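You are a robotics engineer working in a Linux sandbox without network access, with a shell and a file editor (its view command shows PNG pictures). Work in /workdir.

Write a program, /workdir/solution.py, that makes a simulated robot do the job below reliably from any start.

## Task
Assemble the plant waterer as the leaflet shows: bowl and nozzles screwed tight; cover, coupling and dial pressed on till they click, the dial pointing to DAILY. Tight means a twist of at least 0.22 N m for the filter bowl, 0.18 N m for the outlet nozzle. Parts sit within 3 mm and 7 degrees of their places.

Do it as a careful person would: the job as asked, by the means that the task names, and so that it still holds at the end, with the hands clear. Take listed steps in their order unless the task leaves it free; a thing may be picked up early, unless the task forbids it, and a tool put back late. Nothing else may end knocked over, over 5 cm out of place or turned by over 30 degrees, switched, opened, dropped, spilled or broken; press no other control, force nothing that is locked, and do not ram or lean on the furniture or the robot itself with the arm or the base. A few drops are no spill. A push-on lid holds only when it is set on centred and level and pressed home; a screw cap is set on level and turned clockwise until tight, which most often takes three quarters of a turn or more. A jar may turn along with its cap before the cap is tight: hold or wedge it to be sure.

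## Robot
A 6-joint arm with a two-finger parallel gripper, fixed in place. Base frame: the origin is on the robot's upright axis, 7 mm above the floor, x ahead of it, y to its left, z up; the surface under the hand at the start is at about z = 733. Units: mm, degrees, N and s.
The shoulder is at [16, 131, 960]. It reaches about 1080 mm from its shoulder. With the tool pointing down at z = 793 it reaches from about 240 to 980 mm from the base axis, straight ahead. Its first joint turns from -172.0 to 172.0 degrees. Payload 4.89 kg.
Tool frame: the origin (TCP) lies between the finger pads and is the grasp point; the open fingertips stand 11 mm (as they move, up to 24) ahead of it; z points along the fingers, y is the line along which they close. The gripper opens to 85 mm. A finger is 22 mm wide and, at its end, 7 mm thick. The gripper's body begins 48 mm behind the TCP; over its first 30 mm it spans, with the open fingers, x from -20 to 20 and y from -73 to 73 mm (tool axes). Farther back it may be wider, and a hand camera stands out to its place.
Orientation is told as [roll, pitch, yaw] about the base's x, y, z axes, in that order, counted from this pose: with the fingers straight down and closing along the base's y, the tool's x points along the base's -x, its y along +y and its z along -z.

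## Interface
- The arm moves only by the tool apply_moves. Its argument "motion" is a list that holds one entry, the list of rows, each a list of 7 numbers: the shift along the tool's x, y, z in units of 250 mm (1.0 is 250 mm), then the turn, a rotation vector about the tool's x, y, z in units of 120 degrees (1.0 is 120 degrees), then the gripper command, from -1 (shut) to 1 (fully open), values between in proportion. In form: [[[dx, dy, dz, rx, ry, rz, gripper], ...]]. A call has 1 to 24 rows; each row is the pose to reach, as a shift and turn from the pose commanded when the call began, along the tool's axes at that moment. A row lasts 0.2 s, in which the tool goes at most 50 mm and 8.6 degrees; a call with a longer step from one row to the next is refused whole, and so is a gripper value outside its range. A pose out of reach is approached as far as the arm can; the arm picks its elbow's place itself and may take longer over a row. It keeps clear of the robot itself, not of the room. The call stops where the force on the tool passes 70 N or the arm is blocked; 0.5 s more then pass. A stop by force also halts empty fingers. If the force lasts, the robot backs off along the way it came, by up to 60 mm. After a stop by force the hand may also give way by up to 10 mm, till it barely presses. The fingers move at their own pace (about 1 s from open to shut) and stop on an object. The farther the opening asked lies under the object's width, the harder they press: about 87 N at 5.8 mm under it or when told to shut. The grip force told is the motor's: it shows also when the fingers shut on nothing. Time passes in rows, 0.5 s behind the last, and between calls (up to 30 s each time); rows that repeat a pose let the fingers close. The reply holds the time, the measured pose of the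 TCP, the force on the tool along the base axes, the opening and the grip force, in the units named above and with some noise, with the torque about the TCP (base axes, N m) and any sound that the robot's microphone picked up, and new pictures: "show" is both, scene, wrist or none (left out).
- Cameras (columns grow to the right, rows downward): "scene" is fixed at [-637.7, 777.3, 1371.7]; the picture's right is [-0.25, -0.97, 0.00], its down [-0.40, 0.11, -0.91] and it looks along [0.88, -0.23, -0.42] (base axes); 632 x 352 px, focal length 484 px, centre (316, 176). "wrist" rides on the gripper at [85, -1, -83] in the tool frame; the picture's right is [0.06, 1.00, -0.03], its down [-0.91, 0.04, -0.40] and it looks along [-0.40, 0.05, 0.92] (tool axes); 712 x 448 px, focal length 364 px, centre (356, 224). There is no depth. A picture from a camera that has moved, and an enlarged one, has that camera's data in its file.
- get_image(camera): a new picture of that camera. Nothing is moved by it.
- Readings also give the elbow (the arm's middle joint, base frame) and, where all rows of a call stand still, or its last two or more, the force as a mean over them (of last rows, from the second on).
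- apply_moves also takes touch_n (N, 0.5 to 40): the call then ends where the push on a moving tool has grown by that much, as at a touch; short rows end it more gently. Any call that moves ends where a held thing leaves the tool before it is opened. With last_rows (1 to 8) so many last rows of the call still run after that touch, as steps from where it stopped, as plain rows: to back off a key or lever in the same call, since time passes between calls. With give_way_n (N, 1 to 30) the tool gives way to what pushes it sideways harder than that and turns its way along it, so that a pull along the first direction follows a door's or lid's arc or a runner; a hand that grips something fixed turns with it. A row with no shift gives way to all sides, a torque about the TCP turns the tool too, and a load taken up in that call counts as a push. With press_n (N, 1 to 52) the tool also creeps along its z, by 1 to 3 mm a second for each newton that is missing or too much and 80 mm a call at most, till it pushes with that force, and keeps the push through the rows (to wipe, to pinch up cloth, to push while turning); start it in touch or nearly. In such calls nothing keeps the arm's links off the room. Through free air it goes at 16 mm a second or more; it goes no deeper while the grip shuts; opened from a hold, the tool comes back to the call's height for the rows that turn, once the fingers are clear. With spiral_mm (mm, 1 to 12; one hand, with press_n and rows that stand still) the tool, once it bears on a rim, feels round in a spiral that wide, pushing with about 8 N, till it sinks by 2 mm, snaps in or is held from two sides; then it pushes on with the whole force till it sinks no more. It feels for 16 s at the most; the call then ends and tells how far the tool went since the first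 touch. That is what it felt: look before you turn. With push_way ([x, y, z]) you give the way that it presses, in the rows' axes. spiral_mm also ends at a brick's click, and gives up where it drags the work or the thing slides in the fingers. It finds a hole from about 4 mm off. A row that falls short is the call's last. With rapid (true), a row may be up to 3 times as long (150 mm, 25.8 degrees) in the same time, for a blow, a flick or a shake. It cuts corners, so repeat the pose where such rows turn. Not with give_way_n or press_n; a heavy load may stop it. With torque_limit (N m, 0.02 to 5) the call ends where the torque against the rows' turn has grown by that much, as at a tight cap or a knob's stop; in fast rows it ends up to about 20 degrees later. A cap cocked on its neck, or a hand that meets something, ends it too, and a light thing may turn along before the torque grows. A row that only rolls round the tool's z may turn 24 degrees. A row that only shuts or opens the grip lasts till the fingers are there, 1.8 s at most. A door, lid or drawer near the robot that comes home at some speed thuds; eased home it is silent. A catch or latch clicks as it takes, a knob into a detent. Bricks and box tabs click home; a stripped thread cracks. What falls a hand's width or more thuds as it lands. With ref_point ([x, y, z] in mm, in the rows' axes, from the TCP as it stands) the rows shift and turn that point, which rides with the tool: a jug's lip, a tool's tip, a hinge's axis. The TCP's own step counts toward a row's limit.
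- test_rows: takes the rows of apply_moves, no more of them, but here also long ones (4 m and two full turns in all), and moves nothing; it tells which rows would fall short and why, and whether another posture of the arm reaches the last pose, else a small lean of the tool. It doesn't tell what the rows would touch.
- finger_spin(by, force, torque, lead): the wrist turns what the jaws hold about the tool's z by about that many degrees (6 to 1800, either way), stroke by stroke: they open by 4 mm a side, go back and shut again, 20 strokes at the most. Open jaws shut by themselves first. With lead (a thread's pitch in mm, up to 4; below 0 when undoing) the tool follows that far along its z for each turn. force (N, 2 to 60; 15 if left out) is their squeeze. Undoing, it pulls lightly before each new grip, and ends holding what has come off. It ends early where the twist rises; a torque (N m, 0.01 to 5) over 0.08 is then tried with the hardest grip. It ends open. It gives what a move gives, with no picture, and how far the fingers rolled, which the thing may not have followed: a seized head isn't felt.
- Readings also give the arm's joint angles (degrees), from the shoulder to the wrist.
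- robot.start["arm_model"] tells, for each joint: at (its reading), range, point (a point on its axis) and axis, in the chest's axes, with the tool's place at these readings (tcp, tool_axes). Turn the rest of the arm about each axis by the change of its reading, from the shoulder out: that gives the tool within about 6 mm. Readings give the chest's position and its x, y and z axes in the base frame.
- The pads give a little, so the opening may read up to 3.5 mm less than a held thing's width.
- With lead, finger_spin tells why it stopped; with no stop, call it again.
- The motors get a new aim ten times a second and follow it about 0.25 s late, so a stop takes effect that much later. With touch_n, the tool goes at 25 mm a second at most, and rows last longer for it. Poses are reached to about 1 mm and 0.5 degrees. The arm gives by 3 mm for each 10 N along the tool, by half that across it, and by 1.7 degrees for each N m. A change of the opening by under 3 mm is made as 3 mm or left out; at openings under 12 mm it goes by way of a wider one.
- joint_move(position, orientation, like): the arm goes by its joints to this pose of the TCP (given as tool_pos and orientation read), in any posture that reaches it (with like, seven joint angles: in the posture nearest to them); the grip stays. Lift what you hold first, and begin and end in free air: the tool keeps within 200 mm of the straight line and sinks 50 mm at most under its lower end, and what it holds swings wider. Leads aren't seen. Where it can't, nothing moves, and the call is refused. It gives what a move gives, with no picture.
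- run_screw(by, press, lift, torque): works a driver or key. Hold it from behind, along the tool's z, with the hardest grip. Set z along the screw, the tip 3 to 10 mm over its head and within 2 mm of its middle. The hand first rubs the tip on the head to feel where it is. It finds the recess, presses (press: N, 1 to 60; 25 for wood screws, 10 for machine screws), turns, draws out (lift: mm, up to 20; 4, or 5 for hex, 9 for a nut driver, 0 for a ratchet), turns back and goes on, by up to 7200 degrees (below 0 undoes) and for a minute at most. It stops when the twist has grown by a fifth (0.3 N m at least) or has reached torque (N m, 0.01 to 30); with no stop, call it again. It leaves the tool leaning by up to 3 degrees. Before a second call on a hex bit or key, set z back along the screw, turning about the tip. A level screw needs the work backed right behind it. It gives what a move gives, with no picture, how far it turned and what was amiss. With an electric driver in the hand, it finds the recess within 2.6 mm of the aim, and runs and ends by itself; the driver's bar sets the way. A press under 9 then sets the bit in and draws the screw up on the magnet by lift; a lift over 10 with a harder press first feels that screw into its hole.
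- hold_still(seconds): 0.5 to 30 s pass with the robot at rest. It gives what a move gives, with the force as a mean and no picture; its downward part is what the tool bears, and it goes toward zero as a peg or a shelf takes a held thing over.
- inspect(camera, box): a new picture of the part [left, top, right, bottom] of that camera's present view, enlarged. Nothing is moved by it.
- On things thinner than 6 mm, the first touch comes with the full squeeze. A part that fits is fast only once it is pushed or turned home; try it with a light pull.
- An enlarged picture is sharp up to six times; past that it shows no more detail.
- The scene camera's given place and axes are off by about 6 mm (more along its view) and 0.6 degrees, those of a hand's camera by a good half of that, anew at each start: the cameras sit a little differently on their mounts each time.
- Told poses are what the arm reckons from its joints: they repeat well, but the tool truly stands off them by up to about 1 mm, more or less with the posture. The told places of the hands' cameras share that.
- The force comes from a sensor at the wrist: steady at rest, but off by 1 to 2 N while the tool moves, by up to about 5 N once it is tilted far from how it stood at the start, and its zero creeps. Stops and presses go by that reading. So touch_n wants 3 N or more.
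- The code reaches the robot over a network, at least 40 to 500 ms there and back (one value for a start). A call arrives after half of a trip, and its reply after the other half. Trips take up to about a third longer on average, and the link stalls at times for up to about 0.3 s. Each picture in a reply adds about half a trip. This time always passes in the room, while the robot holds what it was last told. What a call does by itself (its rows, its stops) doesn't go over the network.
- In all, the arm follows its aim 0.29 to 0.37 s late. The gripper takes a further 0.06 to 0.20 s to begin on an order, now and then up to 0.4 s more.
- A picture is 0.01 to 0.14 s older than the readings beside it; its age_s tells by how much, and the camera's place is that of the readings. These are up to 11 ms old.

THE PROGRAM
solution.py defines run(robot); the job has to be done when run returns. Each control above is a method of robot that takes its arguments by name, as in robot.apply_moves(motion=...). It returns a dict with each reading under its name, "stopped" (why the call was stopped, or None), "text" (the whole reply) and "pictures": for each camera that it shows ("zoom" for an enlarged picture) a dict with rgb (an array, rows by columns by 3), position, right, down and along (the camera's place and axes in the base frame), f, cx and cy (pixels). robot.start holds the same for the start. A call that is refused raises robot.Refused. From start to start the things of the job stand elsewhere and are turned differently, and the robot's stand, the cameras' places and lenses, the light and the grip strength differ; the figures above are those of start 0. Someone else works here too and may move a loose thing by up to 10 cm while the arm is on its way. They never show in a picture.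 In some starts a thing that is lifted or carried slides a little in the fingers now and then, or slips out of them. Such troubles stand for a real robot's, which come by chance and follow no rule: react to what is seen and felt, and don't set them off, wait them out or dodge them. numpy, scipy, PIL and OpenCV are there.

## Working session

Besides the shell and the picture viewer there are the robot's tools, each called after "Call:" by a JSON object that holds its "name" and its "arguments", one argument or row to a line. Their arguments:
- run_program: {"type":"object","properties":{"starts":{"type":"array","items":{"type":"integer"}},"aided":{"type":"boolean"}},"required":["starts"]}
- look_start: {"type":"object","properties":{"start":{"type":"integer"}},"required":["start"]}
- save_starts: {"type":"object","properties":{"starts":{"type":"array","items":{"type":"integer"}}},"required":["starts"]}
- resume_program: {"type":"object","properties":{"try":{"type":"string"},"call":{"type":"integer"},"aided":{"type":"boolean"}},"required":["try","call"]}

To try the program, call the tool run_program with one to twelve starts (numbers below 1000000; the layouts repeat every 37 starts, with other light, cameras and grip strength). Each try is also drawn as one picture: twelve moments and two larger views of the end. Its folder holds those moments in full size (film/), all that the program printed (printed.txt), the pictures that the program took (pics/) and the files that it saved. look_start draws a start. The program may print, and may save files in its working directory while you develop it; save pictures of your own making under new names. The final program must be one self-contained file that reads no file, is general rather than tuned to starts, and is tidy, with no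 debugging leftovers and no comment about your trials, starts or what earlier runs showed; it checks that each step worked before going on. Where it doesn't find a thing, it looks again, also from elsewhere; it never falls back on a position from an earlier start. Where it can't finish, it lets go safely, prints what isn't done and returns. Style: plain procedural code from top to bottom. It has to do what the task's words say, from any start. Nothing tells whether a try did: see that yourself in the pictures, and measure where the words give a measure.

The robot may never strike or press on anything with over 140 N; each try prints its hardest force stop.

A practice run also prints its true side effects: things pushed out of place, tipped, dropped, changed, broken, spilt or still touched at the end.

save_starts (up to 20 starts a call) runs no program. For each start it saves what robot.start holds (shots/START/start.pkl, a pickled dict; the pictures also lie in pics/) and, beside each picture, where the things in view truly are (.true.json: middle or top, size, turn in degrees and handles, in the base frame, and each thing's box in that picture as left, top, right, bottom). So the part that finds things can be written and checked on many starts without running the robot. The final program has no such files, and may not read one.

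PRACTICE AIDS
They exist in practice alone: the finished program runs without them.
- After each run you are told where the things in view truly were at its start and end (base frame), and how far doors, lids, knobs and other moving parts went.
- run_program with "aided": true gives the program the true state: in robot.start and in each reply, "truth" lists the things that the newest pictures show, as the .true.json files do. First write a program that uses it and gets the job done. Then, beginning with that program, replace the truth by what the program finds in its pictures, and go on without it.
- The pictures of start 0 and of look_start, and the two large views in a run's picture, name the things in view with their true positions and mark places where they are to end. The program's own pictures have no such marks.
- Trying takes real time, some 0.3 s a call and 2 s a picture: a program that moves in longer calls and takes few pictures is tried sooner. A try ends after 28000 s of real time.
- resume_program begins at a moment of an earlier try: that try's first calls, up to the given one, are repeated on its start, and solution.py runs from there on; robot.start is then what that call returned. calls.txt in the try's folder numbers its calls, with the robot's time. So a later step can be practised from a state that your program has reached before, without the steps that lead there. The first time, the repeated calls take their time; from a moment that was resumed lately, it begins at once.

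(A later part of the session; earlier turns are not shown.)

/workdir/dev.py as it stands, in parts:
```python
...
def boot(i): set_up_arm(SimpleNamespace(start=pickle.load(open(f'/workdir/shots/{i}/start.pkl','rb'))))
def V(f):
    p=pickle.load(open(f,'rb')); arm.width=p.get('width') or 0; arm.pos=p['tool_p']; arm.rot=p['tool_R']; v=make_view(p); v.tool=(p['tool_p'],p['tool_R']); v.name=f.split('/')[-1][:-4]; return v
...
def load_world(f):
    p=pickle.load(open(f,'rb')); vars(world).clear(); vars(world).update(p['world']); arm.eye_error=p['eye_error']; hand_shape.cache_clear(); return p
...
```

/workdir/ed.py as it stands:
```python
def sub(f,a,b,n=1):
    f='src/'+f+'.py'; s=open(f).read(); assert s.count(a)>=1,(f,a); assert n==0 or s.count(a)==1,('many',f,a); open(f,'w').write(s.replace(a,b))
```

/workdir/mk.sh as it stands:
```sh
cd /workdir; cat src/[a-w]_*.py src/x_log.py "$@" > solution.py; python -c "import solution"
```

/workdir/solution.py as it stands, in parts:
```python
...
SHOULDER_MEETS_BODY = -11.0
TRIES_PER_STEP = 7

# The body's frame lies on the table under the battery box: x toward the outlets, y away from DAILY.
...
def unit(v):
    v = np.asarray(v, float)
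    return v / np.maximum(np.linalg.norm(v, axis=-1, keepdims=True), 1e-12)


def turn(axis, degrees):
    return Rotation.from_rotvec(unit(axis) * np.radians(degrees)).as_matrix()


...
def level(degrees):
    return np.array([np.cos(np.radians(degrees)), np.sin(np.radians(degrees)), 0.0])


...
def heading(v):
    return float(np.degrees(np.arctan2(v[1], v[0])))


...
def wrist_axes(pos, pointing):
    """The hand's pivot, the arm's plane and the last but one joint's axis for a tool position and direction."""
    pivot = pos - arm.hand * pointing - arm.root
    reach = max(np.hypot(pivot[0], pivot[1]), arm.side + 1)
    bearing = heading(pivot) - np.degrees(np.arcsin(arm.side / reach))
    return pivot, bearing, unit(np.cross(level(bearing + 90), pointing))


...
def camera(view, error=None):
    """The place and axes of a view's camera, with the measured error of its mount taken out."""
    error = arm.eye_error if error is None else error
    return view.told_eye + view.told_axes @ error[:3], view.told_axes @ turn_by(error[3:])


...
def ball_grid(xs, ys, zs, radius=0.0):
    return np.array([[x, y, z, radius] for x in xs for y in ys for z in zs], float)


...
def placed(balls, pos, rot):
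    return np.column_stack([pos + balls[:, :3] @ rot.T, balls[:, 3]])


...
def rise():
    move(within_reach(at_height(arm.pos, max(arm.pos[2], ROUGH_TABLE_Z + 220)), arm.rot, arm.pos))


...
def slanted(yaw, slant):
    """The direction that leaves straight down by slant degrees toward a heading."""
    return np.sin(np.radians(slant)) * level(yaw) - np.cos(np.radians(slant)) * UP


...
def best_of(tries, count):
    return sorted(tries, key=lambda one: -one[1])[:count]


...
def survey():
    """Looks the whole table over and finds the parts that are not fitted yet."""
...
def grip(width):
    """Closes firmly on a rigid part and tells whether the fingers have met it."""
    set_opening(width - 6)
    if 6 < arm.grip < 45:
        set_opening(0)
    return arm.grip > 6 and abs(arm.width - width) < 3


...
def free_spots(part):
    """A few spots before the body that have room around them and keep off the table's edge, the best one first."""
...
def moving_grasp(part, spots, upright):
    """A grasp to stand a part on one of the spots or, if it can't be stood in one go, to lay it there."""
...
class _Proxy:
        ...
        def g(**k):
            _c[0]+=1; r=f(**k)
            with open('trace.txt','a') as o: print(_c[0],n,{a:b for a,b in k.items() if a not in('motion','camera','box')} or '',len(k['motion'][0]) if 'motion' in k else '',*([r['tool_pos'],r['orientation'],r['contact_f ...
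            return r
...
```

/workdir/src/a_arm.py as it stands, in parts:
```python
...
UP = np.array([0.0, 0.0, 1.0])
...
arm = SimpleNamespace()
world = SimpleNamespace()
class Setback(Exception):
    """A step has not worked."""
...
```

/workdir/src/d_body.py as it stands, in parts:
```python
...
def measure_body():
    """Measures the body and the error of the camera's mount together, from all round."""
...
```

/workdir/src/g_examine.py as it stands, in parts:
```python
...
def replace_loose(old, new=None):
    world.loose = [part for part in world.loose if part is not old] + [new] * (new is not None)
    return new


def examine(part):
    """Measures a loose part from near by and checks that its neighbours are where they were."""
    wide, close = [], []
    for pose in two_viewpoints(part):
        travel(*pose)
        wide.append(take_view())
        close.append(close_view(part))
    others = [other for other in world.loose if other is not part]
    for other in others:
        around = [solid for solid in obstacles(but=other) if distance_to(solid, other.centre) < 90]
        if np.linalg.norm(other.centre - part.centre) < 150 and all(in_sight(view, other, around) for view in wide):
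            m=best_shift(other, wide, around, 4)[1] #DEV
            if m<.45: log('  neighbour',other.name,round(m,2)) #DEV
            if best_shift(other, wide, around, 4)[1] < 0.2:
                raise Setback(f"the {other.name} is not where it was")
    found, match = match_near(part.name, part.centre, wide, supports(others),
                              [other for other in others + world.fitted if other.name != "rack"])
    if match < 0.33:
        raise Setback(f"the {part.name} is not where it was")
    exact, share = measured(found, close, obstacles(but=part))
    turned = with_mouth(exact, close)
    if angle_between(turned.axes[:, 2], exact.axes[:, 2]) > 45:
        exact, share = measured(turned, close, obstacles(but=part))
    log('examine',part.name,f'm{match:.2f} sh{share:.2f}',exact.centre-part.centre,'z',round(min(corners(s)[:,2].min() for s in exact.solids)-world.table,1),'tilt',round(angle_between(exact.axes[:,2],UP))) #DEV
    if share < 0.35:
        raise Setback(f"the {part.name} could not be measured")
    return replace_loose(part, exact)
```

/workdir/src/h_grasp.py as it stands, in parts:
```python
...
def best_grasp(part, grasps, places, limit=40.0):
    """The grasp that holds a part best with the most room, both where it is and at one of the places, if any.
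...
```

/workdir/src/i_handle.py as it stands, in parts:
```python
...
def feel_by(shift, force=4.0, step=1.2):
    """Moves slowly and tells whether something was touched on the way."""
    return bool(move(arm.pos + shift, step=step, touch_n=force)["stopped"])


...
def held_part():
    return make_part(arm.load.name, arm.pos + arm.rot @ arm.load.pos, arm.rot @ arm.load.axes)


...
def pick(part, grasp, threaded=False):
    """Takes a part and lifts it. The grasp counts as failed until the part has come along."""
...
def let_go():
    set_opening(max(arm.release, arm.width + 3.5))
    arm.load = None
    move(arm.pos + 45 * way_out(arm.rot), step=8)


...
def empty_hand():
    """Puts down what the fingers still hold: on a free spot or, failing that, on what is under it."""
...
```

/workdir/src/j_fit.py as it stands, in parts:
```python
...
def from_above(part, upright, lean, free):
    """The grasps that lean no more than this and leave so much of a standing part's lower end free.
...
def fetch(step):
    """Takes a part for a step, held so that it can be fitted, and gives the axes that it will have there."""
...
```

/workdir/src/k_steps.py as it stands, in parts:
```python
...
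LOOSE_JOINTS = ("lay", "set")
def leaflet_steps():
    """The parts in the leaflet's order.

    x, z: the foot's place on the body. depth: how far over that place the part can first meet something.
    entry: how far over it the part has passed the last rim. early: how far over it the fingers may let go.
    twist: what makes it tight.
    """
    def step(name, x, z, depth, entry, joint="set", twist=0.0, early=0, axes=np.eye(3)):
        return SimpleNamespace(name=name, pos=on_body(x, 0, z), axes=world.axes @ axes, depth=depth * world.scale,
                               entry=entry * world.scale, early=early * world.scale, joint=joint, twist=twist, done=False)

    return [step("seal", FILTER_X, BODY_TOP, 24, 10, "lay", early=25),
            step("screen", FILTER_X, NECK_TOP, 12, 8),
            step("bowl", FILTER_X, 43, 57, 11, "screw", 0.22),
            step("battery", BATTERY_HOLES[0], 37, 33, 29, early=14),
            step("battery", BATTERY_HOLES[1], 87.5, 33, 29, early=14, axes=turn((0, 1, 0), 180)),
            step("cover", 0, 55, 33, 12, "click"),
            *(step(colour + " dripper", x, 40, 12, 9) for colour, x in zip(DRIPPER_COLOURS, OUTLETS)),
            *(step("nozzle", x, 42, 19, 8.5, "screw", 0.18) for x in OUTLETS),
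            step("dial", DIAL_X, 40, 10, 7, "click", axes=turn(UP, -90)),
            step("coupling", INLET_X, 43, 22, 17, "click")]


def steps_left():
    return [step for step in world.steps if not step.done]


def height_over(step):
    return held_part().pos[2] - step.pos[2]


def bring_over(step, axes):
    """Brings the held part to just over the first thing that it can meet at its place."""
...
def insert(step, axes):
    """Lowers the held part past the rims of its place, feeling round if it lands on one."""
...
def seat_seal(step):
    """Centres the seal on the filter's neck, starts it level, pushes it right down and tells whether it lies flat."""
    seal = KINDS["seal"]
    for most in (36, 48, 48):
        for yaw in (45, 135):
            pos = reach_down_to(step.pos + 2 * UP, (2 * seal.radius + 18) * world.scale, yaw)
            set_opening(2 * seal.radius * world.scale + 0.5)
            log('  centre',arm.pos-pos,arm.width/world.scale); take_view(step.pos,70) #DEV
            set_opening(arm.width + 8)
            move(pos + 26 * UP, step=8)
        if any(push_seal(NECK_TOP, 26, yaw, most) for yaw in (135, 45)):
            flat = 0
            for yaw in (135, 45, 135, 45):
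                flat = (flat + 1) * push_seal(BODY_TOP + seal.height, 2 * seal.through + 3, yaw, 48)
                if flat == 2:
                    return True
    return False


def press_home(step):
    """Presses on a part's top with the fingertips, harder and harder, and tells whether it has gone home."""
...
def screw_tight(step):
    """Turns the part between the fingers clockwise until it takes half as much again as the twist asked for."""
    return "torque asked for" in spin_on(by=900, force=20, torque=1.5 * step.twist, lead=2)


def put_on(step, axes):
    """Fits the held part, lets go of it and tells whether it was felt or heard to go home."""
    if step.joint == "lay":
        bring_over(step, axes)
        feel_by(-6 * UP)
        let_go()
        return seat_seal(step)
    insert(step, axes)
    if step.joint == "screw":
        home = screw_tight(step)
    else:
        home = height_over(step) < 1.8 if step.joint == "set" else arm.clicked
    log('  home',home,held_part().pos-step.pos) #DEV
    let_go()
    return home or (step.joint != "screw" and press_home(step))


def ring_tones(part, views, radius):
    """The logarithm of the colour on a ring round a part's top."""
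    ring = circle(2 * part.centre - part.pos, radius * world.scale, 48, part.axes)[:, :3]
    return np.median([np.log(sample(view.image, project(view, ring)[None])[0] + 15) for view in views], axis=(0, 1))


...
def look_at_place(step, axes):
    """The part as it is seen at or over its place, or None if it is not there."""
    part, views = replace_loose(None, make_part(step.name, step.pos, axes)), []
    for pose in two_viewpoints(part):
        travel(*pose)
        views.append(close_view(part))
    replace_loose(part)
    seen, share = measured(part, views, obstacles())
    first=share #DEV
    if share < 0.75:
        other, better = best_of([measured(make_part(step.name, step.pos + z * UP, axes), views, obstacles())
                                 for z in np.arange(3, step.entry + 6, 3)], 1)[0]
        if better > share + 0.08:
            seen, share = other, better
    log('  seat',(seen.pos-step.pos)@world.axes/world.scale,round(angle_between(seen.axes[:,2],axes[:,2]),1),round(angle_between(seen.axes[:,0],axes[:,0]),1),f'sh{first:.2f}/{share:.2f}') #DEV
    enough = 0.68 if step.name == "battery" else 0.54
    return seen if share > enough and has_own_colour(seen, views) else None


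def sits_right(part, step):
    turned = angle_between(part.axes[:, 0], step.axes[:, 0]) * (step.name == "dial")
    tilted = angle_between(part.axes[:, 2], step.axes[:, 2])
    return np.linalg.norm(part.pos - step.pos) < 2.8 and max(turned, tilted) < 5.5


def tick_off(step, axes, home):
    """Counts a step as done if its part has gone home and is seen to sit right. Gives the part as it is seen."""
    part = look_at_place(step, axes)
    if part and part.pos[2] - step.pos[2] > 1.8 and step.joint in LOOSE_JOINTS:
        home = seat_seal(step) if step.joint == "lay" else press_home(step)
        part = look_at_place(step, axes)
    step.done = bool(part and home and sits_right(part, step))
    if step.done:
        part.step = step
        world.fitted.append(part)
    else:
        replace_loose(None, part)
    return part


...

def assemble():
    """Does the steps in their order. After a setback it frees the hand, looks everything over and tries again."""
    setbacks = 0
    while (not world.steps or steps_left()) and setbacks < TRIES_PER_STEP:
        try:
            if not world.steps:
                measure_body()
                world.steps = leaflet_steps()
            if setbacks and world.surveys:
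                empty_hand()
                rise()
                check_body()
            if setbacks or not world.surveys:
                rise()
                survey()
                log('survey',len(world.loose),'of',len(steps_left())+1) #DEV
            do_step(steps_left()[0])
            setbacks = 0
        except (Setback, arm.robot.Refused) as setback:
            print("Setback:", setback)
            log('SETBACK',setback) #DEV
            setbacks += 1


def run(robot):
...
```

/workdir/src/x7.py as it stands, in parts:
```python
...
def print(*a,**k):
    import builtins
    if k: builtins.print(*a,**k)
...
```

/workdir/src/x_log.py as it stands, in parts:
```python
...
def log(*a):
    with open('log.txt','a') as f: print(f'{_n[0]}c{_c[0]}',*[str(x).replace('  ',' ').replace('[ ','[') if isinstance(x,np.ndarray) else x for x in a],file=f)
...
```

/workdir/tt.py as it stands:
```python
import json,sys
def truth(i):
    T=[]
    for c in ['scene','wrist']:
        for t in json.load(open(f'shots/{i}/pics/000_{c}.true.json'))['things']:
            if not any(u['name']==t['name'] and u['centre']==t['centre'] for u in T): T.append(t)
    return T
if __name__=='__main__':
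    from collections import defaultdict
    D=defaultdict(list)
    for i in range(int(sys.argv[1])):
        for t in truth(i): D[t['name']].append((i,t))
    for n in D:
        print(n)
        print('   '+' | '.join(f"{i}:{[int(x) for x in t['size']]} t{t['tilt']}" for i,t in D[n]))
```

View /workdir/v/a.png

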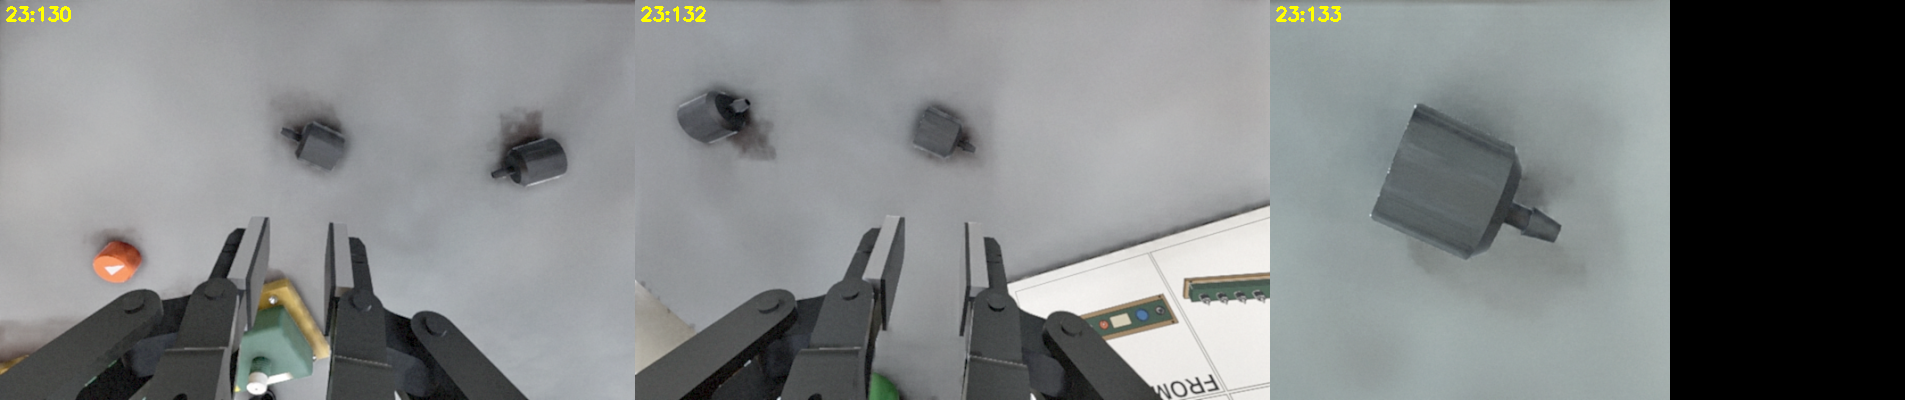

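```bash
cd /workdir && python - <<'E'
from ed import sub
sub('g_examine','if match < 0.33:','if match < 0.2:')
sub('g_examine','    if share < 0.35:\n        raise','    if share < (0.35 if match > 0.33 else 0.65):\n        raise')
s=open('src/k_steps.py').read()
a=s.index('def put_on'); b=s.index('def ring_tones')
s=s[:a]+'''def put_on(step, axes):
    """Fits the held part and lets go of it."""
    if step.joint == "lay":
        bring_over(step, axes)
        feel_by(-6 * UP)
        let_go()
        seat_seal(step)
        return
    insert(step, axes)
    if step.joint == "screw":
        step.fast = screw_tight(step)
    short = height_over(step)
    log('  home',step.fast,arm.clicked,held_part().pos-step.pos) #DEV
    let_go()
    if step.joint == "click":
        step.fast = arm.clicked or press_home(step)
    elif step.joint == "set" and short > 1.8:
        press_home(step)


'''+s[b:]
a=s.index('def tick_off'); b=s.index('def assemble')
s=s[:a]+'''def tick_off(step, axes):
    """Counts a step as done if its part is seen to sit right and is fast where it has to be. Gives the part as seen."""
    part, loose = look_at_place(step, axes), step.joint in LOOSE_JOINTS
    if part and loose and part.pos[2] - step.pos[2] > 1.8:
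        if step.joint == "lay":
            seat_seal(step)
        else:
            press_home(step)
        part = look_at_place(step, axes)
    step.done = bool(part and (loose or step.fast) and sits_right(part, step))
    if step.done:
        part.step = step
        world.fitted.append(part)
    else:
        replace_loose(None, part)
    return part


def do_step(step):
    axes = fetch(step)
    put_on(step, axes)
    if tick_off(step, axes) is None:
        raise Setback(f"the {step.name} is not at its place")
    if not step.done:
        raise Setback(f"the {step.name} does not sit right")


# ---------------------------------------------------------------- the whole job

def unscrew(part):
    """Takes a cap that sits wrong off its thread, puts it down and tells whether the fingers could get at it."""
    plan = best_grasp(part, from_above(part, True, 0, part.kind.free * world.scale), [(part.pos, part.axes)])
    if plan:
        pick(part, plan[0], threaded=True)
        empty_hand()
    return plan is not None


def check_body():
    """Looks at the place of the step in hand and at the parts that a knock may have taken off the body again."""
    step = steps_left()[0]
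    there = tick_off(step, step.axes)
    caps = [part for part in world.fitted if part.step.fast]
    if not step.done:
        step.fast = False
        if there and not (step.joint == "screw" and unscrew(there)):
            caps.append(there)
    for part in [part for part in world.fitted if part.step.joint == "set" and part.step is not step]:
        if all(np.linalg.norm((cap.pos - part.pos)[:2]) > 20 for cap in caps):
            world.fitted = [other for other in world.fitted if other is not part]
            part.step.done = False
            tick_off(part.step, part.step.axes)


'''+s[b:]
open('src/k_steps.py','w').write(s)
sub('k_steps','enough = 0.68 if step.name == "battery" else 0.54','enough = 0.45 if step.fast else 0.68 if step.name == "battery" else 0.54')
sub('k_steps','''    twist: what makes it tight.
''','''    twist: what makes it tight. fast: whether it has been felt to be tight or heard to click.
''')
sub('k_steps','''entry=entry * world.scale, early=early * world.scale, joint=joint, twist=twist, done=False)''','''entry=entry * world.scale, early=early * world.scale, joint=joint, twist=twist,
                               fast=False, done=False)''')
sub('k_steps','''pushes it right down and tells whether it lies flat."""''','''and pushes it down until it lies flat both ways."""''')
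sub('k_steps','''starts it level, and pushes''','''starts it level and pushes''')
sub('k_steps','''                if flat == 2:
                    return True
    return False
''','''                if flat == 2:
                    return
''')
E
sed -n '/^def assemble/,$p' src/k_steps.py
```

```text
def assemble():
    """Does the steps in their order. After a setback it frees the hand, looks everything over and tries again."""
    setbacks = 0
    while (not world.steps or steps_left()) and setbacks < TRIES_PER_STEP:
        try:
            if not world.steps:
                measure_body()
                world.steps = leaflet_steps()
            if setbacks and world.surveys:
                empty_hand()
                rise()
                check_body()
            if setbacks or not world.surveys:
                rise()
                survey()
                log('survey',len(world.loose),'of',len(steps_left())+1) #DEV
            do_step(steps_left()[0])
            setbacks = 0
        except (Setback, arm.robot.Refused) as setback:
            print("Setback:", setback)
            log('SETBACK',setback) #DEV
            setbacks += 1


def run(robot):
    set_up_arm(robot)
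    world.loose, world.fitted, world.scenery, world.steps, world.failed_grasps, world.surveys = [], [], [], [], [], 0
    assemble()
    empty_hand()
    rise()
    if not world.steps:
        print("Nothing is done: the waterer's body was not found.")
    elif steps_left():
        print("Not fitted:", ", ".join(step.name for step in steps_left()))
    else:
        print("The waterer is assembled.")
```

```bash
cd /workdir && cat > /tmp/b.py <<'E'
exec(open('/workdir/dev.py').read())
boot(1); R={}
for d in sorted(glob.glob('runs/0*_start*')):
    if int(d[5:8])<26: continue
    try: L=open(d+'/log.txt').read().split('\n')
    except: continue
    for l in L:
        m=re.search(r'^(\d+)c\d+ +seat .*/(\d\.\d+)',l)
        if not m: continue
        n=int(m[1]); load_world(f'{d}/v{n:03}.pkl'); part=world.loose[-1]
        if part.name not in('bowl','nozzle'): continue
        vs=[V(f'{d}/v{k:03}.pkl') for k in (n-1,n)]
        x=(ring_tones(part,vs,14)-ring_tones(part,vs,33))@(-1,-1,2) if part.name=='bowl' else 0
        R.setdefault((part.name,float(m[2])>.54),[]).append((float(x),float(m[2])))
for k,v in R.items(): v=np.array(v); print(k,len(v),np.sort(v[:,0])[[0,1,-2,-1]],np.sort(v[:,1])[[0,1,-3,-2,-1]])
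E
python /tmp/b.py
```

```text
('bowl', False) 28 [-0.43 -0.17  0.37  0.41] [0.22 0.23 0.43 0.43 0.44]
('bowl', True) 33 [0.7  0.77 1.8  2.05] [0.59 0.59 0.78 0.78 0.81]
('nozzle', True) 129 [0. 0. 0. 0.] [0.76 0.76 0.93 0.93 0.93]
('nozzle', False) 57 [0. 0. 0. 0.] [0.15 0.15 0.32 0.32 0.34]
```

```bash
cd /workdir && python - <<'E'
from ed import sub
s=open('src/k_steps.py').read()
a=s.index('def assemble'); b=s.index('def run(')
s=s[:a]+'''def assemble():
    """Does the steps in their order. After a setback it frees the hand, looks everything over and tries again."""
    setbacks = 0
    for _ in range(TRIES_IN_ALL):
        try:
            if not world.steps:
                measure_body()
                world.steps = leaflet_steps()
            if setbacks and world.surveys:
                empty_hand()
                rise()
                check_body()
            if not steps_left():
                return
            if setbacks or not world.surveys:
                rise()
                survey()
                log('survey',len(world.loose),'of',len(steps_left())+1) #DEV
            do_step(steps_left()[0])
            setbacks = 0
        except (Setback, arm.robot.Refused, np.linalg.LinAlgError, cv2.error) as setback:
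            print("Setback:", setback)
            log('SETBACK',setback) #DEV
            setbacks += 1
            if setbacks == TRIES_PER_STEP:
                return


'''+s[b:]
open('src/k_steps.py','w').write(s)
sub('a_arm','TRIES_PER_STEP = 7\n','TRIES_PER_STEP, TRIES_IN_ALL = 7, 40\n')
E
cat > fin.py <<'E'
# fin.py [out] : the final build, without the development lines
import glob,sys,ast,re,builtins
s=''.join(l for f in sorted(glob.glob('/workdir/src/[a-w]_*.py')) for l in open(f) if not l.rstrip().endswith('#DEV'))
open(sys.argv[1] if len(sys.argv)>1 else '/workdir/solution.py','w').write(s)
t=ast.parse(s); names=lambda n,c:{x.id for x in ast.walk(n) if isinstance(x,ast.Name) and isinstance(x.ctx,c)}
top={n.name for n in t.body if isinstance(n,(ast.FunctionDef,ast.ClassDef))}|{x for n in t.body if isinstance(n,ast.Assign) for g in n.targets for x in names(g,ast.Store)}|{a.asname or a.name for n in t.body if isinstance(n,(ast.Import,ast.ImportFrom)) for a in n.names}
print('unused',top-names(t,ast.Load)-{'run'})
for f in t.body:
    if isinstance(f,ast.FunctionDef):
        loc=names(f,ast.Store)|{a.arg for a in ast.walk(f) if isinstance(a,ast.arg)}|{g.name for g in ast.walk(f) if isinstance(g,ast.FunctionDef) and g is not f}
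        u=loc-names(f,ast.Load)-{'_'}; m=names(f,ast.Load)-loc-top-set(dir(builtins)); sh=loc&top
        if u or m or sh: print(f.name,'unused',u or '','undefined',m or '','shadows',sh or '')
at=lambda c:{x.attr for x in ast.walk(t) if isinstance(x,ast.Attribute) and isinstance(x.ctx,c)}
print('attrs never read',at(ast.Store)-at(ast.Load))
print(s.count('\n'),'lines; long:',[k+1 for k,l in enumerate(s.split('\n')) if len(l)>120])
E
python fin.py /tmp/final.py; sed -n 1,59p src/d_body.py; sed -n 58,107p src/e_parts.py
```

```text
unused set()
wrist_axes unused  undefined  shadows {'pointing'}
send unused  undefined  shadows {'grip'}
green_bar unused {'count'} undefined  shadows 
round_kind unused  undefined  shadows {'grip'}
grain_map unused  undefined  shadows {'product'}
assemble unused  undefined {'setback'} shadows 
attrs never read set()
1951 lines; long: [733, 973, 1112, 1187, 1263, 1532, 1625]


# ---------------------------------------------------------------- the waterer's body and the camera's mount

def rectangle(xs, ys, z, count):
    points = [(xs[0], ys[0], z), (xs[1], ys[0], z), (xs[1], ys[1], z), (xs[0], ys[1], z)]
    return np.vstack([line(points[k], points[k - 1], count) for k in range(4)])


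@cache
def body_edges(rough):
    """The holes and stud tops of the body; for a rough fit also its outline, battery box and colour marks."""
    rounds = [(x, 52.2, 5.5) for x in OUTLETS] + [(x, 70, 7.5) for x in BATTERY_HOLES]
    rounds += [(DIAL_X, 40, 9.05), (DIAL_X, 50.2, 3), (FILTER_X, 61.2, 7.5), (INLET_X, 65.2, 6)]
    edges = [circle(np.array([x, 0, z]), radius, 24) for x, z, radius in rounds]
    if rough:
        edges += [rectangle((-27.5, 27.5), (-15, 15), 70, 8), rectangle(BODY_X, (-35, 35), 37, 24)]
        edges += [rectangle((x - 14.5, x + 14.5), (-30, -21), 38, 4) for x in OUTLETS]
    return np.vstack(edges)


def pad_edges(width):
    """The edges of the light strips on the finger pads that face the camera."""
    near, far = tip_length(width) - 8, tip_length(width) - 37.7
    edges = []
    for side in (-1, 1):
        inner, outer = side * (width / 2 + 1.57), side * (width / 2 + 6.68)
        edges += [line((11, y, near), (11, y, far), 40) for y in (inner, outer)]
        edges += [line((11, inner, far), (11, outer, far), 30)]
    return np.vstack(edges)


def moved_edges(edges, origin, axes, scale=1.0):
    return np.hstack([origin + scale * edges[:, :3] @ axes.T, edges[:, 3:] @ axes.T])


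def body_outline(numbers, view, rough=False):
    """numbers: the body's origin, heading and scale, then the error of the camera's mount."""
    if hasattr(view, "pads"):
        edges, distance = view.pads, 115
    else:
        edges = moved_edges(body_edges(rough), numbers[:3], turn(UP, numbers[3]), numbers[4])
        distance = (numbers[2] + 55 - view.told_eye[2]) / view.told_axes[2, 2]
    pixels, normals = edge_pixels(view, edges, numbers[5:])
    return pixels, normals, np.ones(len(pixels), bool), view.focal / distance


def rough_body_outline(numbers, view):
    return body_outline(numbers, view, rough=True)


def green_bar(view):
    """The middle, heading and length of the longest green bar in a view."""
    image = cv2.GaussianBlur(view.image, (0, 0), 1) + 8
    rows, columns = np.indices(image.shape[:2])
    spots = on_level(view, np.stack([columns, rows], axis=-1), ROUGH_TABLE_Z + 38)
    away = np.linalg.norm(spots[..., :2] - arm.pos[:2], axis=-1)
    red, green, blue = np.moveaxis(np.log(image / np.median(image[away < max(250, away.min() + 50)], axis=0)), 2, 0)
    mask = (green - (red + blue) / 2 > 0.08) & (green - red > 0.1) & (green > -1.1) & (away < 650)

def nudged(part, numbers, frame=np.eye(3)):
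    """A part's pose after a shift and a turn about its centre, both along the axes of a frame."""
    spin = turn_by(frame @ numbers[3:])
    return part.centre + frame @ numbers[:3] + spin @ (part.pos - part.centre), spin @ part.axes


@cache
def sharp_edges(name):
    kind = KINDS[name]
    rims = [(0, 0, z, radius) for radius, z in kind.outline] + list(kind.holes)
    edges = [circle(np.array(rim[:3]), rim[3], int(10 + 1.6 * rim[3])) for rim in rims]
    for xs, ys, zs in kind.boxes:
        edges += [rectangle(xs, ys, z, 14) for z in zs]
        edges += [line((x, y, zs[0]), (x, y, zs[1]), int(zs[1] - zs[0]) // 4) for x in xs for y in ys]
    return np.vstack(edges)


def part_edges(name, eye):
    """The edges and flanks of a kind of part, and which are in sight from a place in its frame."""
    kind, edges, bearing = KINDS[name], [sharp_edges(name)], heading(eye)
    if kind.boxes:
        return edges[0], ~crossed([block(0, np.eye(3), *box) for box in kind.boxes], edges[0][:, :3], eye, -0.1)
    for (r0, z0), (r1, z1) in zip(kind.outline, kind.outline[1:]):
        if z1 > z0:
            at_eye = r0 + (r1 - r0) * (eye[2] - z0) / (z1 - z0)
            spread = np.degrees(np.arccos(np.clip(at_eye / max(np.hypot(*eye[:2]), 1e-6), -1, 1)))
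            for out in (level(bearing + spread), level(bearing - spread)):
                edges.append(line(r0 * out + z0 * UP, r1 * out + z1 * UP, int(2 + (z1 - z0) / 2)))
    edges = np.vstack(edges)
    ray = edges[:, None, :3] + unit(eye - edges[:, None, :3]) * np.geomspace(0.7, 60, 14)[:, None]
    radius, z = np.hypot(ray[..., 0], ray[..., 1]), ray[..., 2]
    inside = (radius > kind.through) & (radius < np.interp(z, kind.outline[:, 1], kind.outline[:, 0]) - 0.05)
    return edges, ~np.any(inside & (z > 0.05) & (z < kind.height - 0.05), axis=1)


def fit_part(part, views, doubt, reaches, others, frame=np.eye(3)):
    """The part, moved so that its outline lies on the edges in the views, and the share of it that does."""
    near = [solid for solid in others if distance_to(solid, part.centre) < 90]

    def outline(numbers, view):
        pos, axes = nudged(part, numbers, frame)
        eye = camera(view)[0]
        edges, seen = part_edges(part.name, axes.T @ (eye - pos) / world.scale)
        edges = moved_edges(edges, pos, axes, world.scale)
        seen &= ~crossed(near, edges[:, :3], eye, -0.5) & ~crossed(view.fingers, edges[:, :3], eye, 0.7)
        return *edge_pixels(view, edges), seen, view.focal / max((part.centre - eye) @ view.told_axes[:, 2], 50)

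    numbers, share = fit_edges(outline, np.zeros(6), doubt, views, reaches)
    return make_part(part.name, *nudged(part, numbers, frame)), share
```

```bash
cd /workdir && for n in 733 973 1112 1187 1263 1532 1625; do sed -n ${n}p /tmp/final.py; done; grep -n "kind.grip\|grip=" src/[a-w]*.py | cut -c1-90
```

```text
    "battery": round_kind([(7, 0), (7, 33, "blue"), (7, 49, "yellow"), (2.7, 49, None), (2.7, 50.5, None)], (0, 49), 22),
    return [np.eye(3)] + [over] * (name not in ("nozzle", "screen")) + [turn(UP, yaw) @ on_side for yaw in range(0, 360, 20)]
            rays = [slanted(facing, 18), *(slanted(heading(point - arm.root), slant) for slant in (25, 32, 40, 8, 0, -10))]
    facing, view = max(((unit(part.pos - camera(view)[0]) @ part.axes[:, 2], view) for view in views), key=lambda f: f[0])
    for (yaw, half), lean, flip in product(across, (*range(0, 61, 10), 45, 75, 90, 105, 120, 135, 150, 165, 180), (0, 180)):
    spots = np.array([world.origin + world.axes @ (x, y, 5) for x in range(-280, 400, 30) for y in range(-250, -130, 25)])
            plan = moving_grasp(other, [spot for spot in free_spots(other) if np.linalg.norm(spot - part.centre) > 180], True)
src/e_parts.py:13:    return SimpleNamespace(outline=np.array([point[:2] for point in outl
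src/e_parts.py:22:    return SimpleNamespace(outline=np.zeros((0, 2)), boxes=boxes, grip=(
src/h_grasp.py:12:    low, high = np.array(kind.grip) * world.scale
```

```bash
cd /workdir && python - <<'E'
from ed import sub
sub('e_parts','''(2.7, 49, None), (2.7, 50.5, None)], (0, 49), 22),''','''(2.7, 49, None),
                           (2.7, 50.5, None)], (0, 49), 22),''')
sub('f_find','''    return [np.eye(3)] + [over] * (name not in ("nozzle", "screen")) + [turn(UP, yaw) @ on_side for yaw in range(0, 360, 20)]''','''    lying = [turn(UP, yaw) @ on_side for yaw in range(0, 360, 20)]
    return [np.eye(3)] + [over] * (name not in ("nozzle", "screen")) + lying''')
sub('f_find','''            rays = [slanted(facing, 18), *(slanted(heading(point - arm.root), slant) for slant in (25, 32, 40, 8, 0, -10))]''','''            outward = heading(point - arm.root)
            rays = [slanted(facing, 18), *(slanted(outward, slant) for slant in (25, 32, 40, 8, 0, -10))]''')
sub('g_examine','''    facing, view = max(((unit(part.pos - camera(view)[0]) @ part.axes[:, 2], view) for view in views), key=lambda f: f[0])''','''    view, facing = best_of([(view, unit(part.pos - camera(view)[0]) @ part.axes[:, 2]) for view in views], 1)[0]''')
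sub('h_grasp','''    for (yaw, half), lean, flip in product(across, (*range(0, 61, 10), 45, 75, 90, 105, 120, 135, 150, 165, 180), (0, 180)):''','''    for (yaw, half), lean, flip in product(across, (*range(0, 61, 10), 45, *range(75, 181, 15)), (0, 180)):''')
sub('i_handle','''    spots = np.array([world.origin + world.axes @ (x, y, 5) for x in range(-280, 400, 30) for y in range(-250, -130, 25)])''','''    spots = placed(ball_grid(range(-280, 400, 30), range(-250, -130, 25), (5,)), world.origin, world.axes)[:, :3]''')
sub('j_fit','''            plan = moving_grasp(other, [spot for spot in free_spots(other) if np.linalg.norm(spot - part.centre) > 180], True)''','''            spots = [spot for spot in free_spots(other) if np.linalg.norm(spot - part.centre) > 180]
            plan = moving_grasp(other, spots, True)''')
sub('a_arm','def wrist_axes(pos, pointing):','def wrist_axes(pos, direction):')
sub('a_arm','arm.hand * pointing','arm.hand * direction')
sub('a_arm','level(bearing + 90), pointing))','level(bearing + 90), direction))')
sub('d_body','    count, labels, stats, _ =','    _, labels, stats, _ =')
sub('f_find','np.sum(product, axis=2), (0, 0), 0.6) for product in','np.sum(term, axis=2), (0, 0), 0.6) for term in')
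sub('i_handle','def grip(width):','def grip_firmly(width):')
sub('i_handle','else grip(grasp.width)','else grip_firmly(grasp.width)')
E
python fin.py /tmp/final.py
cat > src/x8.py <<'E'
# practice only: some caps are called wrong, to exercise the unscrewing
_screw=screw_tight
def screw_tight(step):
    ok=_screw(step)
    if not hasattr(step,'spoilt') and int(abs(step.pos[0])*1e4)%6==0: step.spoilt=1; log('NOTE cap called wrong'); return False
    return ok
_sits=sits_right
def sits_right(part,step):
    if step.name=='coupling' and not hasattr(step,'doubted'): step.doubted=1; log('NOTE doubted'); return False
    return _sits(part,step)
E
sh mk.sh src/x8.py
```

```text
unused set()
assemble unused  undefined {'setback'} shadows 
attrs never read set()
1955 lines; long: []
```

Call:
{"name": "run_program", "arguments": {
  "starts": [44,45,46,48,60,51]
}}

```text
start 44: the program ran to its end; ended at 2230 s after 880 calls; force stops 0; side effects: none; picture: runs/032_start44/film.png
truly, at the start (base frame, mm): filter seal middle [210.0, 598.0, 758.0], turned -38.0 degrees; filter screen middle [551.0, 319.0, 761.0], turned 177.0 degrees; timer battery middle [395.0, 658.0, 761.0], turned -50.0 degrees; timer battery middle [135.0, 663.0, 767.0], turned -38.0 degrees; blue dripper middle [386.0, 727.0, 748.0], turned -47.0 degrees; red dripper middle [259.0, 877.0, 748.0], turned 28.0 degrees; yellow dripper middle [444.0, 646.0, 748.0], turned 138.0 degrees; white dripper middle [247.0, 451.0, 748.0], turned 123.0 degrees; filter bowl middle [825.0, 164.0, 758.0], turned -162.0 degrees; battery cover middle [878.0, 350.0, 755.0], turned 121.0 degrees; timer dial middle [804.0, 365.0, 746.0], turned 158.0 degrees; hose coupling middle [665.0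, 469.0, 752.0], turned 112.0 degrees; outlet nozzle middle [459.0, 411.0, 750.0], turned -77.0 degrees; outlet nozzle middle [577.0, 556.0, 750.0], turned 94.0 degrees; outlet nozzle middle [507.0, 593.0, 750.0], turned -60.0 degrees; outlet nozzle middle [728.0, 401.0, 750.0], turned -66.0 degrees
truly, at the end (base frame, mm): filter seal middle [404.0, 547.0, 776.0], turned -128.0 degrees; filter bowl middle [404.0, 546.0, 809.0], turned 136.0 degrees; battery cover middle [457.0, 501.0, 807.0], turned -40.0 degrees; timer dial middle [498.0, 467.0, 784.0], turned -40.0 degrees; hose coupling middle [361.0, 582.0, 801.0], turned -138.0 degrees; outlet nozzle middle [645.0, 342.0, 794.0], turned -106.0 degrees; outlet nozzle middle [534.0, 436.0, 794.0], turned -97.0 degrees; outlet nozzle middle [571.0, 405.0, 794.0], turned 91.0 degrees; outlet nozzle middle [608.0, 373.0, 794.0], turned -67.0 degrees; parts block middle [158.0, 603.0, 750.0], turned -38.0 degrees
Setback: the bowl is not where it was
Setback: the coupling does not sit right
The waterer is assembled.

start 45: the program ran to its end; ended at 2592 s after 960 calls; force stops 0; side effects: none; picture: runs/032_start45/film.png
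truly, at the start (base frame, mm): filter seal middle [365.0, 801.0, 758.0], turned -31.0 degrees; filter screen middle [753.0, 230.0, 762.0], turned 75.0 degrees; timer battery middle [531.0, 754.0, 762.0], turned 7.0 degrees; timer battery middle [280.0, 859.0, 767.0], turned -149.0 degrees; blue dripper middle [389.0, 909.0, 748.0], turned -30.0 degrees; red dripper middle [171.0, 796.0, 748.0], turned -91.0 degrees; yellow dripper middle [366.0, 460.0, 748.0], turned -30.0 degrees; white dripper middle [290.0, 612.0, 748.0], turned -153.0 degrees; filter bowl middle [719.0, 332.0, 758.0], turned 162.0 degrees; battery cover middle [541.0, 604.0, 756.0], turned -133.0 degrees; timer dial middle [724.0, 559.0, 747.0], turned 139.0 degrees; hose coupling middle [432.0, 432.0, 752.0], turned 125.0 degrees; outlet nozzle middle [216.0, 544.0, 750.0], turned -145.0 degrees; outlet nozzle middle [611.0, 323.0, 750.0], turned -98.0 degrees; outlet nozzle middle [461.0, 615.0, 750.0], turned -11.0 degrees; outlet nozzle middle [552.0, 249.0, 750.0], turned 156.0 degrees
truly, at the end (base frame, mm): filter seal middle [362.0, 618.0, 776.0], turned -140.0 degrees; filter bowl middle [362.0, 617.0, 810.0], turned 165.0 degrees; battery cover middle [413.0, 569.0, 808.0], turned 136.0 degrees; timer dial middle [451.0, 532.0, 784.0], turned -44.0 degrees; hose coupling middle [322.0, 656.0, 801.0], turned -155.0 degrees; outlet nozzle middle [486.0, 498.0, 795.0], turned -117.0 degrees; outlet nozzle middle [555.0, 431.0, 795.0], turned 39.0 degrees; outlet nozzle middle [590.0, 398.0, 795.0], turned -109.0 degrees; outlet nozzle middle [521.0, 465.0, 795.0], turned 67.0 degrees; parts block middle [312.0, 803.0, 750.0], turned -30.0 degrees
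Setback: the nozzle is not where it was
Setback: the coupling does not sit right
The waterer is assembled.

start 46: the program ran to its end; ended at 2537 s after 1013 calls; force stops 0; side effects: none; picture: runs/032_start46/film.png
truly, at the start (base frame, mm): filter seal middle [388.0, 529.0, 756.0], turned -76.0 degrees; filter screen middle [778.0, 383.0, 759.0], turned 88.0 degrees; timer battery middle [367.0, 821.0, 760.0], turned -61.0 degrees; timer battery middle [340.0, 623.0, 766.0], turned 167.0 degrees; blue dripper middle [492.0, 653.0, 745.0], turned -2.0 degrees; red dripper middle [607.0, 552.0, 745.0], turned -163.0 degrees; yellow dripper middle [548.0, 682.0, 745.0], turned -47.0 degrees; white dripper middle [387.0, 771.0, 745.0], turned -87.0 degrees; filter bowl middle [990.0, 226.0, 755.0], turned -110.0 degrees; battery cover middle [944.0, 39.0, 753.0], turned 166.0 degrees; timer dial middle [646.0, 117.0, 743.0], turned 161.0 degrees; hose coupling middle [820.0, 466.0, 749.0], turned -34.0 degrees; outlet nozzle middle [717.0, 608.0, 747.0], turned 89.0 degrees; outlet nozzle middle [741.0, 542.0, 747.0], turned -150.0 degrees; outlet nozzle middle [552.0, 421.0, 748.0], turned 170.0 degrees; outlet nozzle middle [808.0, 55.0, 747.0], turned -27.0 degrees
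truly, at the end (base frame, mm): filter seal middle [571.0, 492.0, 775.0], turned 40.0 degrees; filter bowl middle [571.0, 492.0, 811.0], turned -31.0 degrees; battery cover middle [619.0, 434.0, 809.0], turned -50.0 degrees; timer dial middle [656.0, 390.0, 783.0], turned -50.0 degrees; hose coupling middle [533.0, 538.0, 802.0], turned 59.0 degrees; outlet nozzle middle [722.0, 310.0, 795.0], turned 55.0 degrees; outlet nozzle middle [755.0, 270.0, 795.0], turned -92.0 degrees; outlet nozzle middle [788.0, 231.0, 795.0], turned 58.0 degrees; outlet nozzle middle [689.0, 350.0, 795.0], turned 27.0 degrees; parts block middle [347.0, 566.0, 747.0], turned -75.0 degrees
Setback: the arm was stopped on its way: stopped in row 19: the held thing left the tool; the commanded pose is now the measured one
Setback: the arm was stopped on its way: stopped in row 5: the held thing left the tool; the commanded pose is now the measured one
Setback: the coupling does not sit right
The waterer is assembled.

start 48: the program ran to its end; ended at 3476 s after 1167 calls; force stops 0; side effects: none; picture: runs/032_start48/film.png
truly, at the start (base frame, mm): filter seal middle [232.0, 735.0, 755.0], turned 128.0 degrees; filter screen middle [642.0, 235.0, 759.0], turned 97.0 degrees; timer battery middle [454.0, 513.0, 759.0], turned 1.0 degrees; timer battery middle [177.0, 818.0, 764.0], turned 19.0 degrees; blue dripper middle [171.0, 496.0, 745.0], turned 66.0 degrees; red dripper middle [358.0, 760.0, 745.0], turned -84.0 degrees; yellow dripper middle [196.0, 564.0, 745.0], turned 158.0 degrees; white dripper middle [165.0, 621.0, 745.0], turned 22.0 degrees; filter bowl middle [776.0, 170.0, 755.0], turned -100.0 degrees; battery cover middle [801.0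, 448.0, 752.0], turned 169.0 degrees; timer dial middle [566.0, 211.0, 744.0], turned 75.0 degrees; hose coupling middle [553.0, 642.0, 749.0], turned 106.0 degrees; outlet nozzle middle [368.0, 344.0, 747.0], turned -90.0 degrees; outlet nozzle middle [699.0, 470.0, 747.0], turned 115.0 degrees; outlet nozzle middle [728.0, 265.0, 747.0], turned -90.0 degrees; outlet nozzle middle [896.0, 255.0, 747.0], turned 137.0 degrees
truly, at the end (base frame, mm): filter seal middle [345.0, 524.0, 773.0], turned 51.0 degrees; filter bowl middle [345.0, 524.0, 807.0], turned -93.0 degrees; battery cover middle [398.0, 479.0, 805.0], turned -40.0 degrees; timer dial middle [440.0, 444.0, 781.0], turned -41.0 degrees; hose coupling middle [302.0, 560.0, 799.0], turned -161.0 degrees; outlet nozzle middle [551.0, 349.0, 792.0], turned -137.0 degrees; outlet nozzle middle [588.0, 318.0, 792.0], turned -16.0 degrees; outlet nozzle middle [477.0, 412.0, 792.0], turned 59.0 degrees; outlet nozzle middle [514.0, 381.0, 792.0], turned 103.0 degrees; parts block middle [180.0, 753.0, 747.0], turned -57.0 degrees; leaflet middle [693.0, 732.0, 864.0], turned -38.0 degrees
Setback: the arm was stopped on its way: stopped in row 23: the held thing left the tool; the commanded pose is now the measured one
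Setback: the nozzle does not sit right
Setback: the arm was stopped on its way: stopped in row 24: the held thing left the tool; the commanded pose is now the measured one
Setback: the coupling does not sit right
The waterer is assembled.

start 60: the program ran to its end; ended at 2344 s after 845 calls; force stops 0; side effects: none; picture: runs/032_start60/film.png
truly, at the start (base frame, mm): filter seal middle [278.0, 591.0, 770.0], turned 129.0 degrees; filter screen middle [631.0, 507.0, 773.0], turned -48.0 degrees; timer battery middle [342.0, 827.0, 774.0], turned 60.0 degrees; timer battery middle [216.0, 673.0, 779.0], turned 145.0 degrees; blue dripper middle [419.0, 376.0, 759.0], turned 162.0 degrees; red dripper middle [314.0, 668.0, 759.0], turned -93.0 degrees; yellow dripper middle [112.0, 422.0, 759.0], turned -108.0 degrees; white dripper middle [351.0, 683.0, 759.0], turned -139.0 degrees; filter bowl middle [779.0, 306.0, 770.0], turned 178.0 degrees; battery cover middle [811.0, 32.0, 767.0], turned -9.0 degrees; timer dial middle [671.0, 440.0, 758.0], turned 52.0 degrees; hose coupling middle [114.0, 718.0, 764.0], turned 151.0 degrees; outlet nozzle middle [834.0, 358.0, 762.0], turned 95.0 degrees; outlet nozzle middle [887.0, 235.0, 762.0], turned 140.0 degrees; outlet nozzle middle [642.0, 108.0, 762.0], turned -161.0 degrees; outlet nozzle middle [545.0, 263.0, 762.0], turned 167.0 degrees
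truly, at the end (base frame, mm): filter seal middle [397.0, 507.0, 788.0], turned 54.0 degrees; filter bowl middle [397.0, 507.0, 824.0], turned 115.0 degrees; battery cover middle [454.0, 462.0, 821.0], turned 142.0 degrees; timer dial middle [498.0, 428.0, 797.0], turned -38.0 degrees; hose coupling middle [351.0, 542.0, 815.0], turned -151.0 degrees; outlet nozzle middle [616.0, 335.0, 808.0], turned -97.0 degrees; outlet nozzle middle [537.0, 397.0, 808.0], turned 33.0 degrees; outlet nozzle middle [577.0, 366.0, 808.0], turned 87.0 degrees; outlet nozzle middle [655.0, 304.0, 808.0], turned 95.0 degrees; parts block middle [225.0, 607.0, 762.0], turned -52.0 degrees
Setback: the coupling does not sit right
The waterer is assembled.

start 51: the program ran to its end; ended at 2982 s after 1012 calls; force stops 0; side effects: none; picture: runs/032_start51/film.png
truly, at the start (base frame, mm): filter seal middle [434.0, 723.0, 756.0], turned 147.0 degrees; filter screen middle [811.0, 146.0, 759.0], turned -82.0 degrees; timer battery middle [482.0, 851.0, 759.0], turned -128.0 degrees; timer battery middle [351.0, 787.0, 765.0], turned -6.0 degrees; blue dripper middle [457.0, 482.0, 745.0], turned -138.0 degrees; red dripper middle [630.0, 658.0, 745.0], turned -29.0 degrees; yellow dripper middle [275.0, 679.0, 745.0], turned -1.0 degrees; white dripper middle [170.0, 772.0, 745.0], turned 102.0 degrees; filter bowl middle [626.0, 209.0, 755.0], turned 158.0 degrees; battery cover middle [274.0, 537.0, 753.0], turned -26.0 degrees; timer dial middle [719.0, 410.0, 744.0], turned 134.0 degrees; hose coupling middle [801.0, 264.0, 749.0], turned 18.0 degrees; outlet nozzle middle [616.0, 537.0, 748.0], turned -5.0 degrees; outlet nozzle middle [792.0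, 406.0, 748.0], turned -160.0 degrees; outlet nozzle middle [899.0, 263.0, 748.0], turned -24.0 degrees; outlet nozzle middle [643.0, 596.0, 748.0], turned 73.0 degrees
truly, at the end (base frame, mm): filter seal middle [485.0, 543.0, 774.0], turned 48.0 degrees; filter bowl middle [485.0, 543.0, 810.0], turned 4.0 degrees; battery cover middle [538.0, 493.0, 807.0], turned 137.0 degrees; timer dial middle [579.0, 454.0, 783.0], turned -44.0 degrees; hose coupling middle [442.0, 583.0, 801.0], turned 50.0 degrees; outlet nozzle middle [726.0, 316.0, 794.0], turned 144.0 degrees; outlet nozzle middle [652.0, 385.0, 794.0], turned 160.0 degrees; outlet nozzle middle [615.0, 420.0, 794.0], turned 163.0 degrees; outlet nozzle middle [689.0, 351.0, 794.0], turned 158.0 degrees; parts block middle [382.0, 727.0, 748.0], turned -33.0 degrees; leaflet middle [828.0, 747.0, 869.0], turned -42.0 degrees
Setback: the red dripper is not where it was
Setback: the coupling does not sit right
The waterer is assembled.
```

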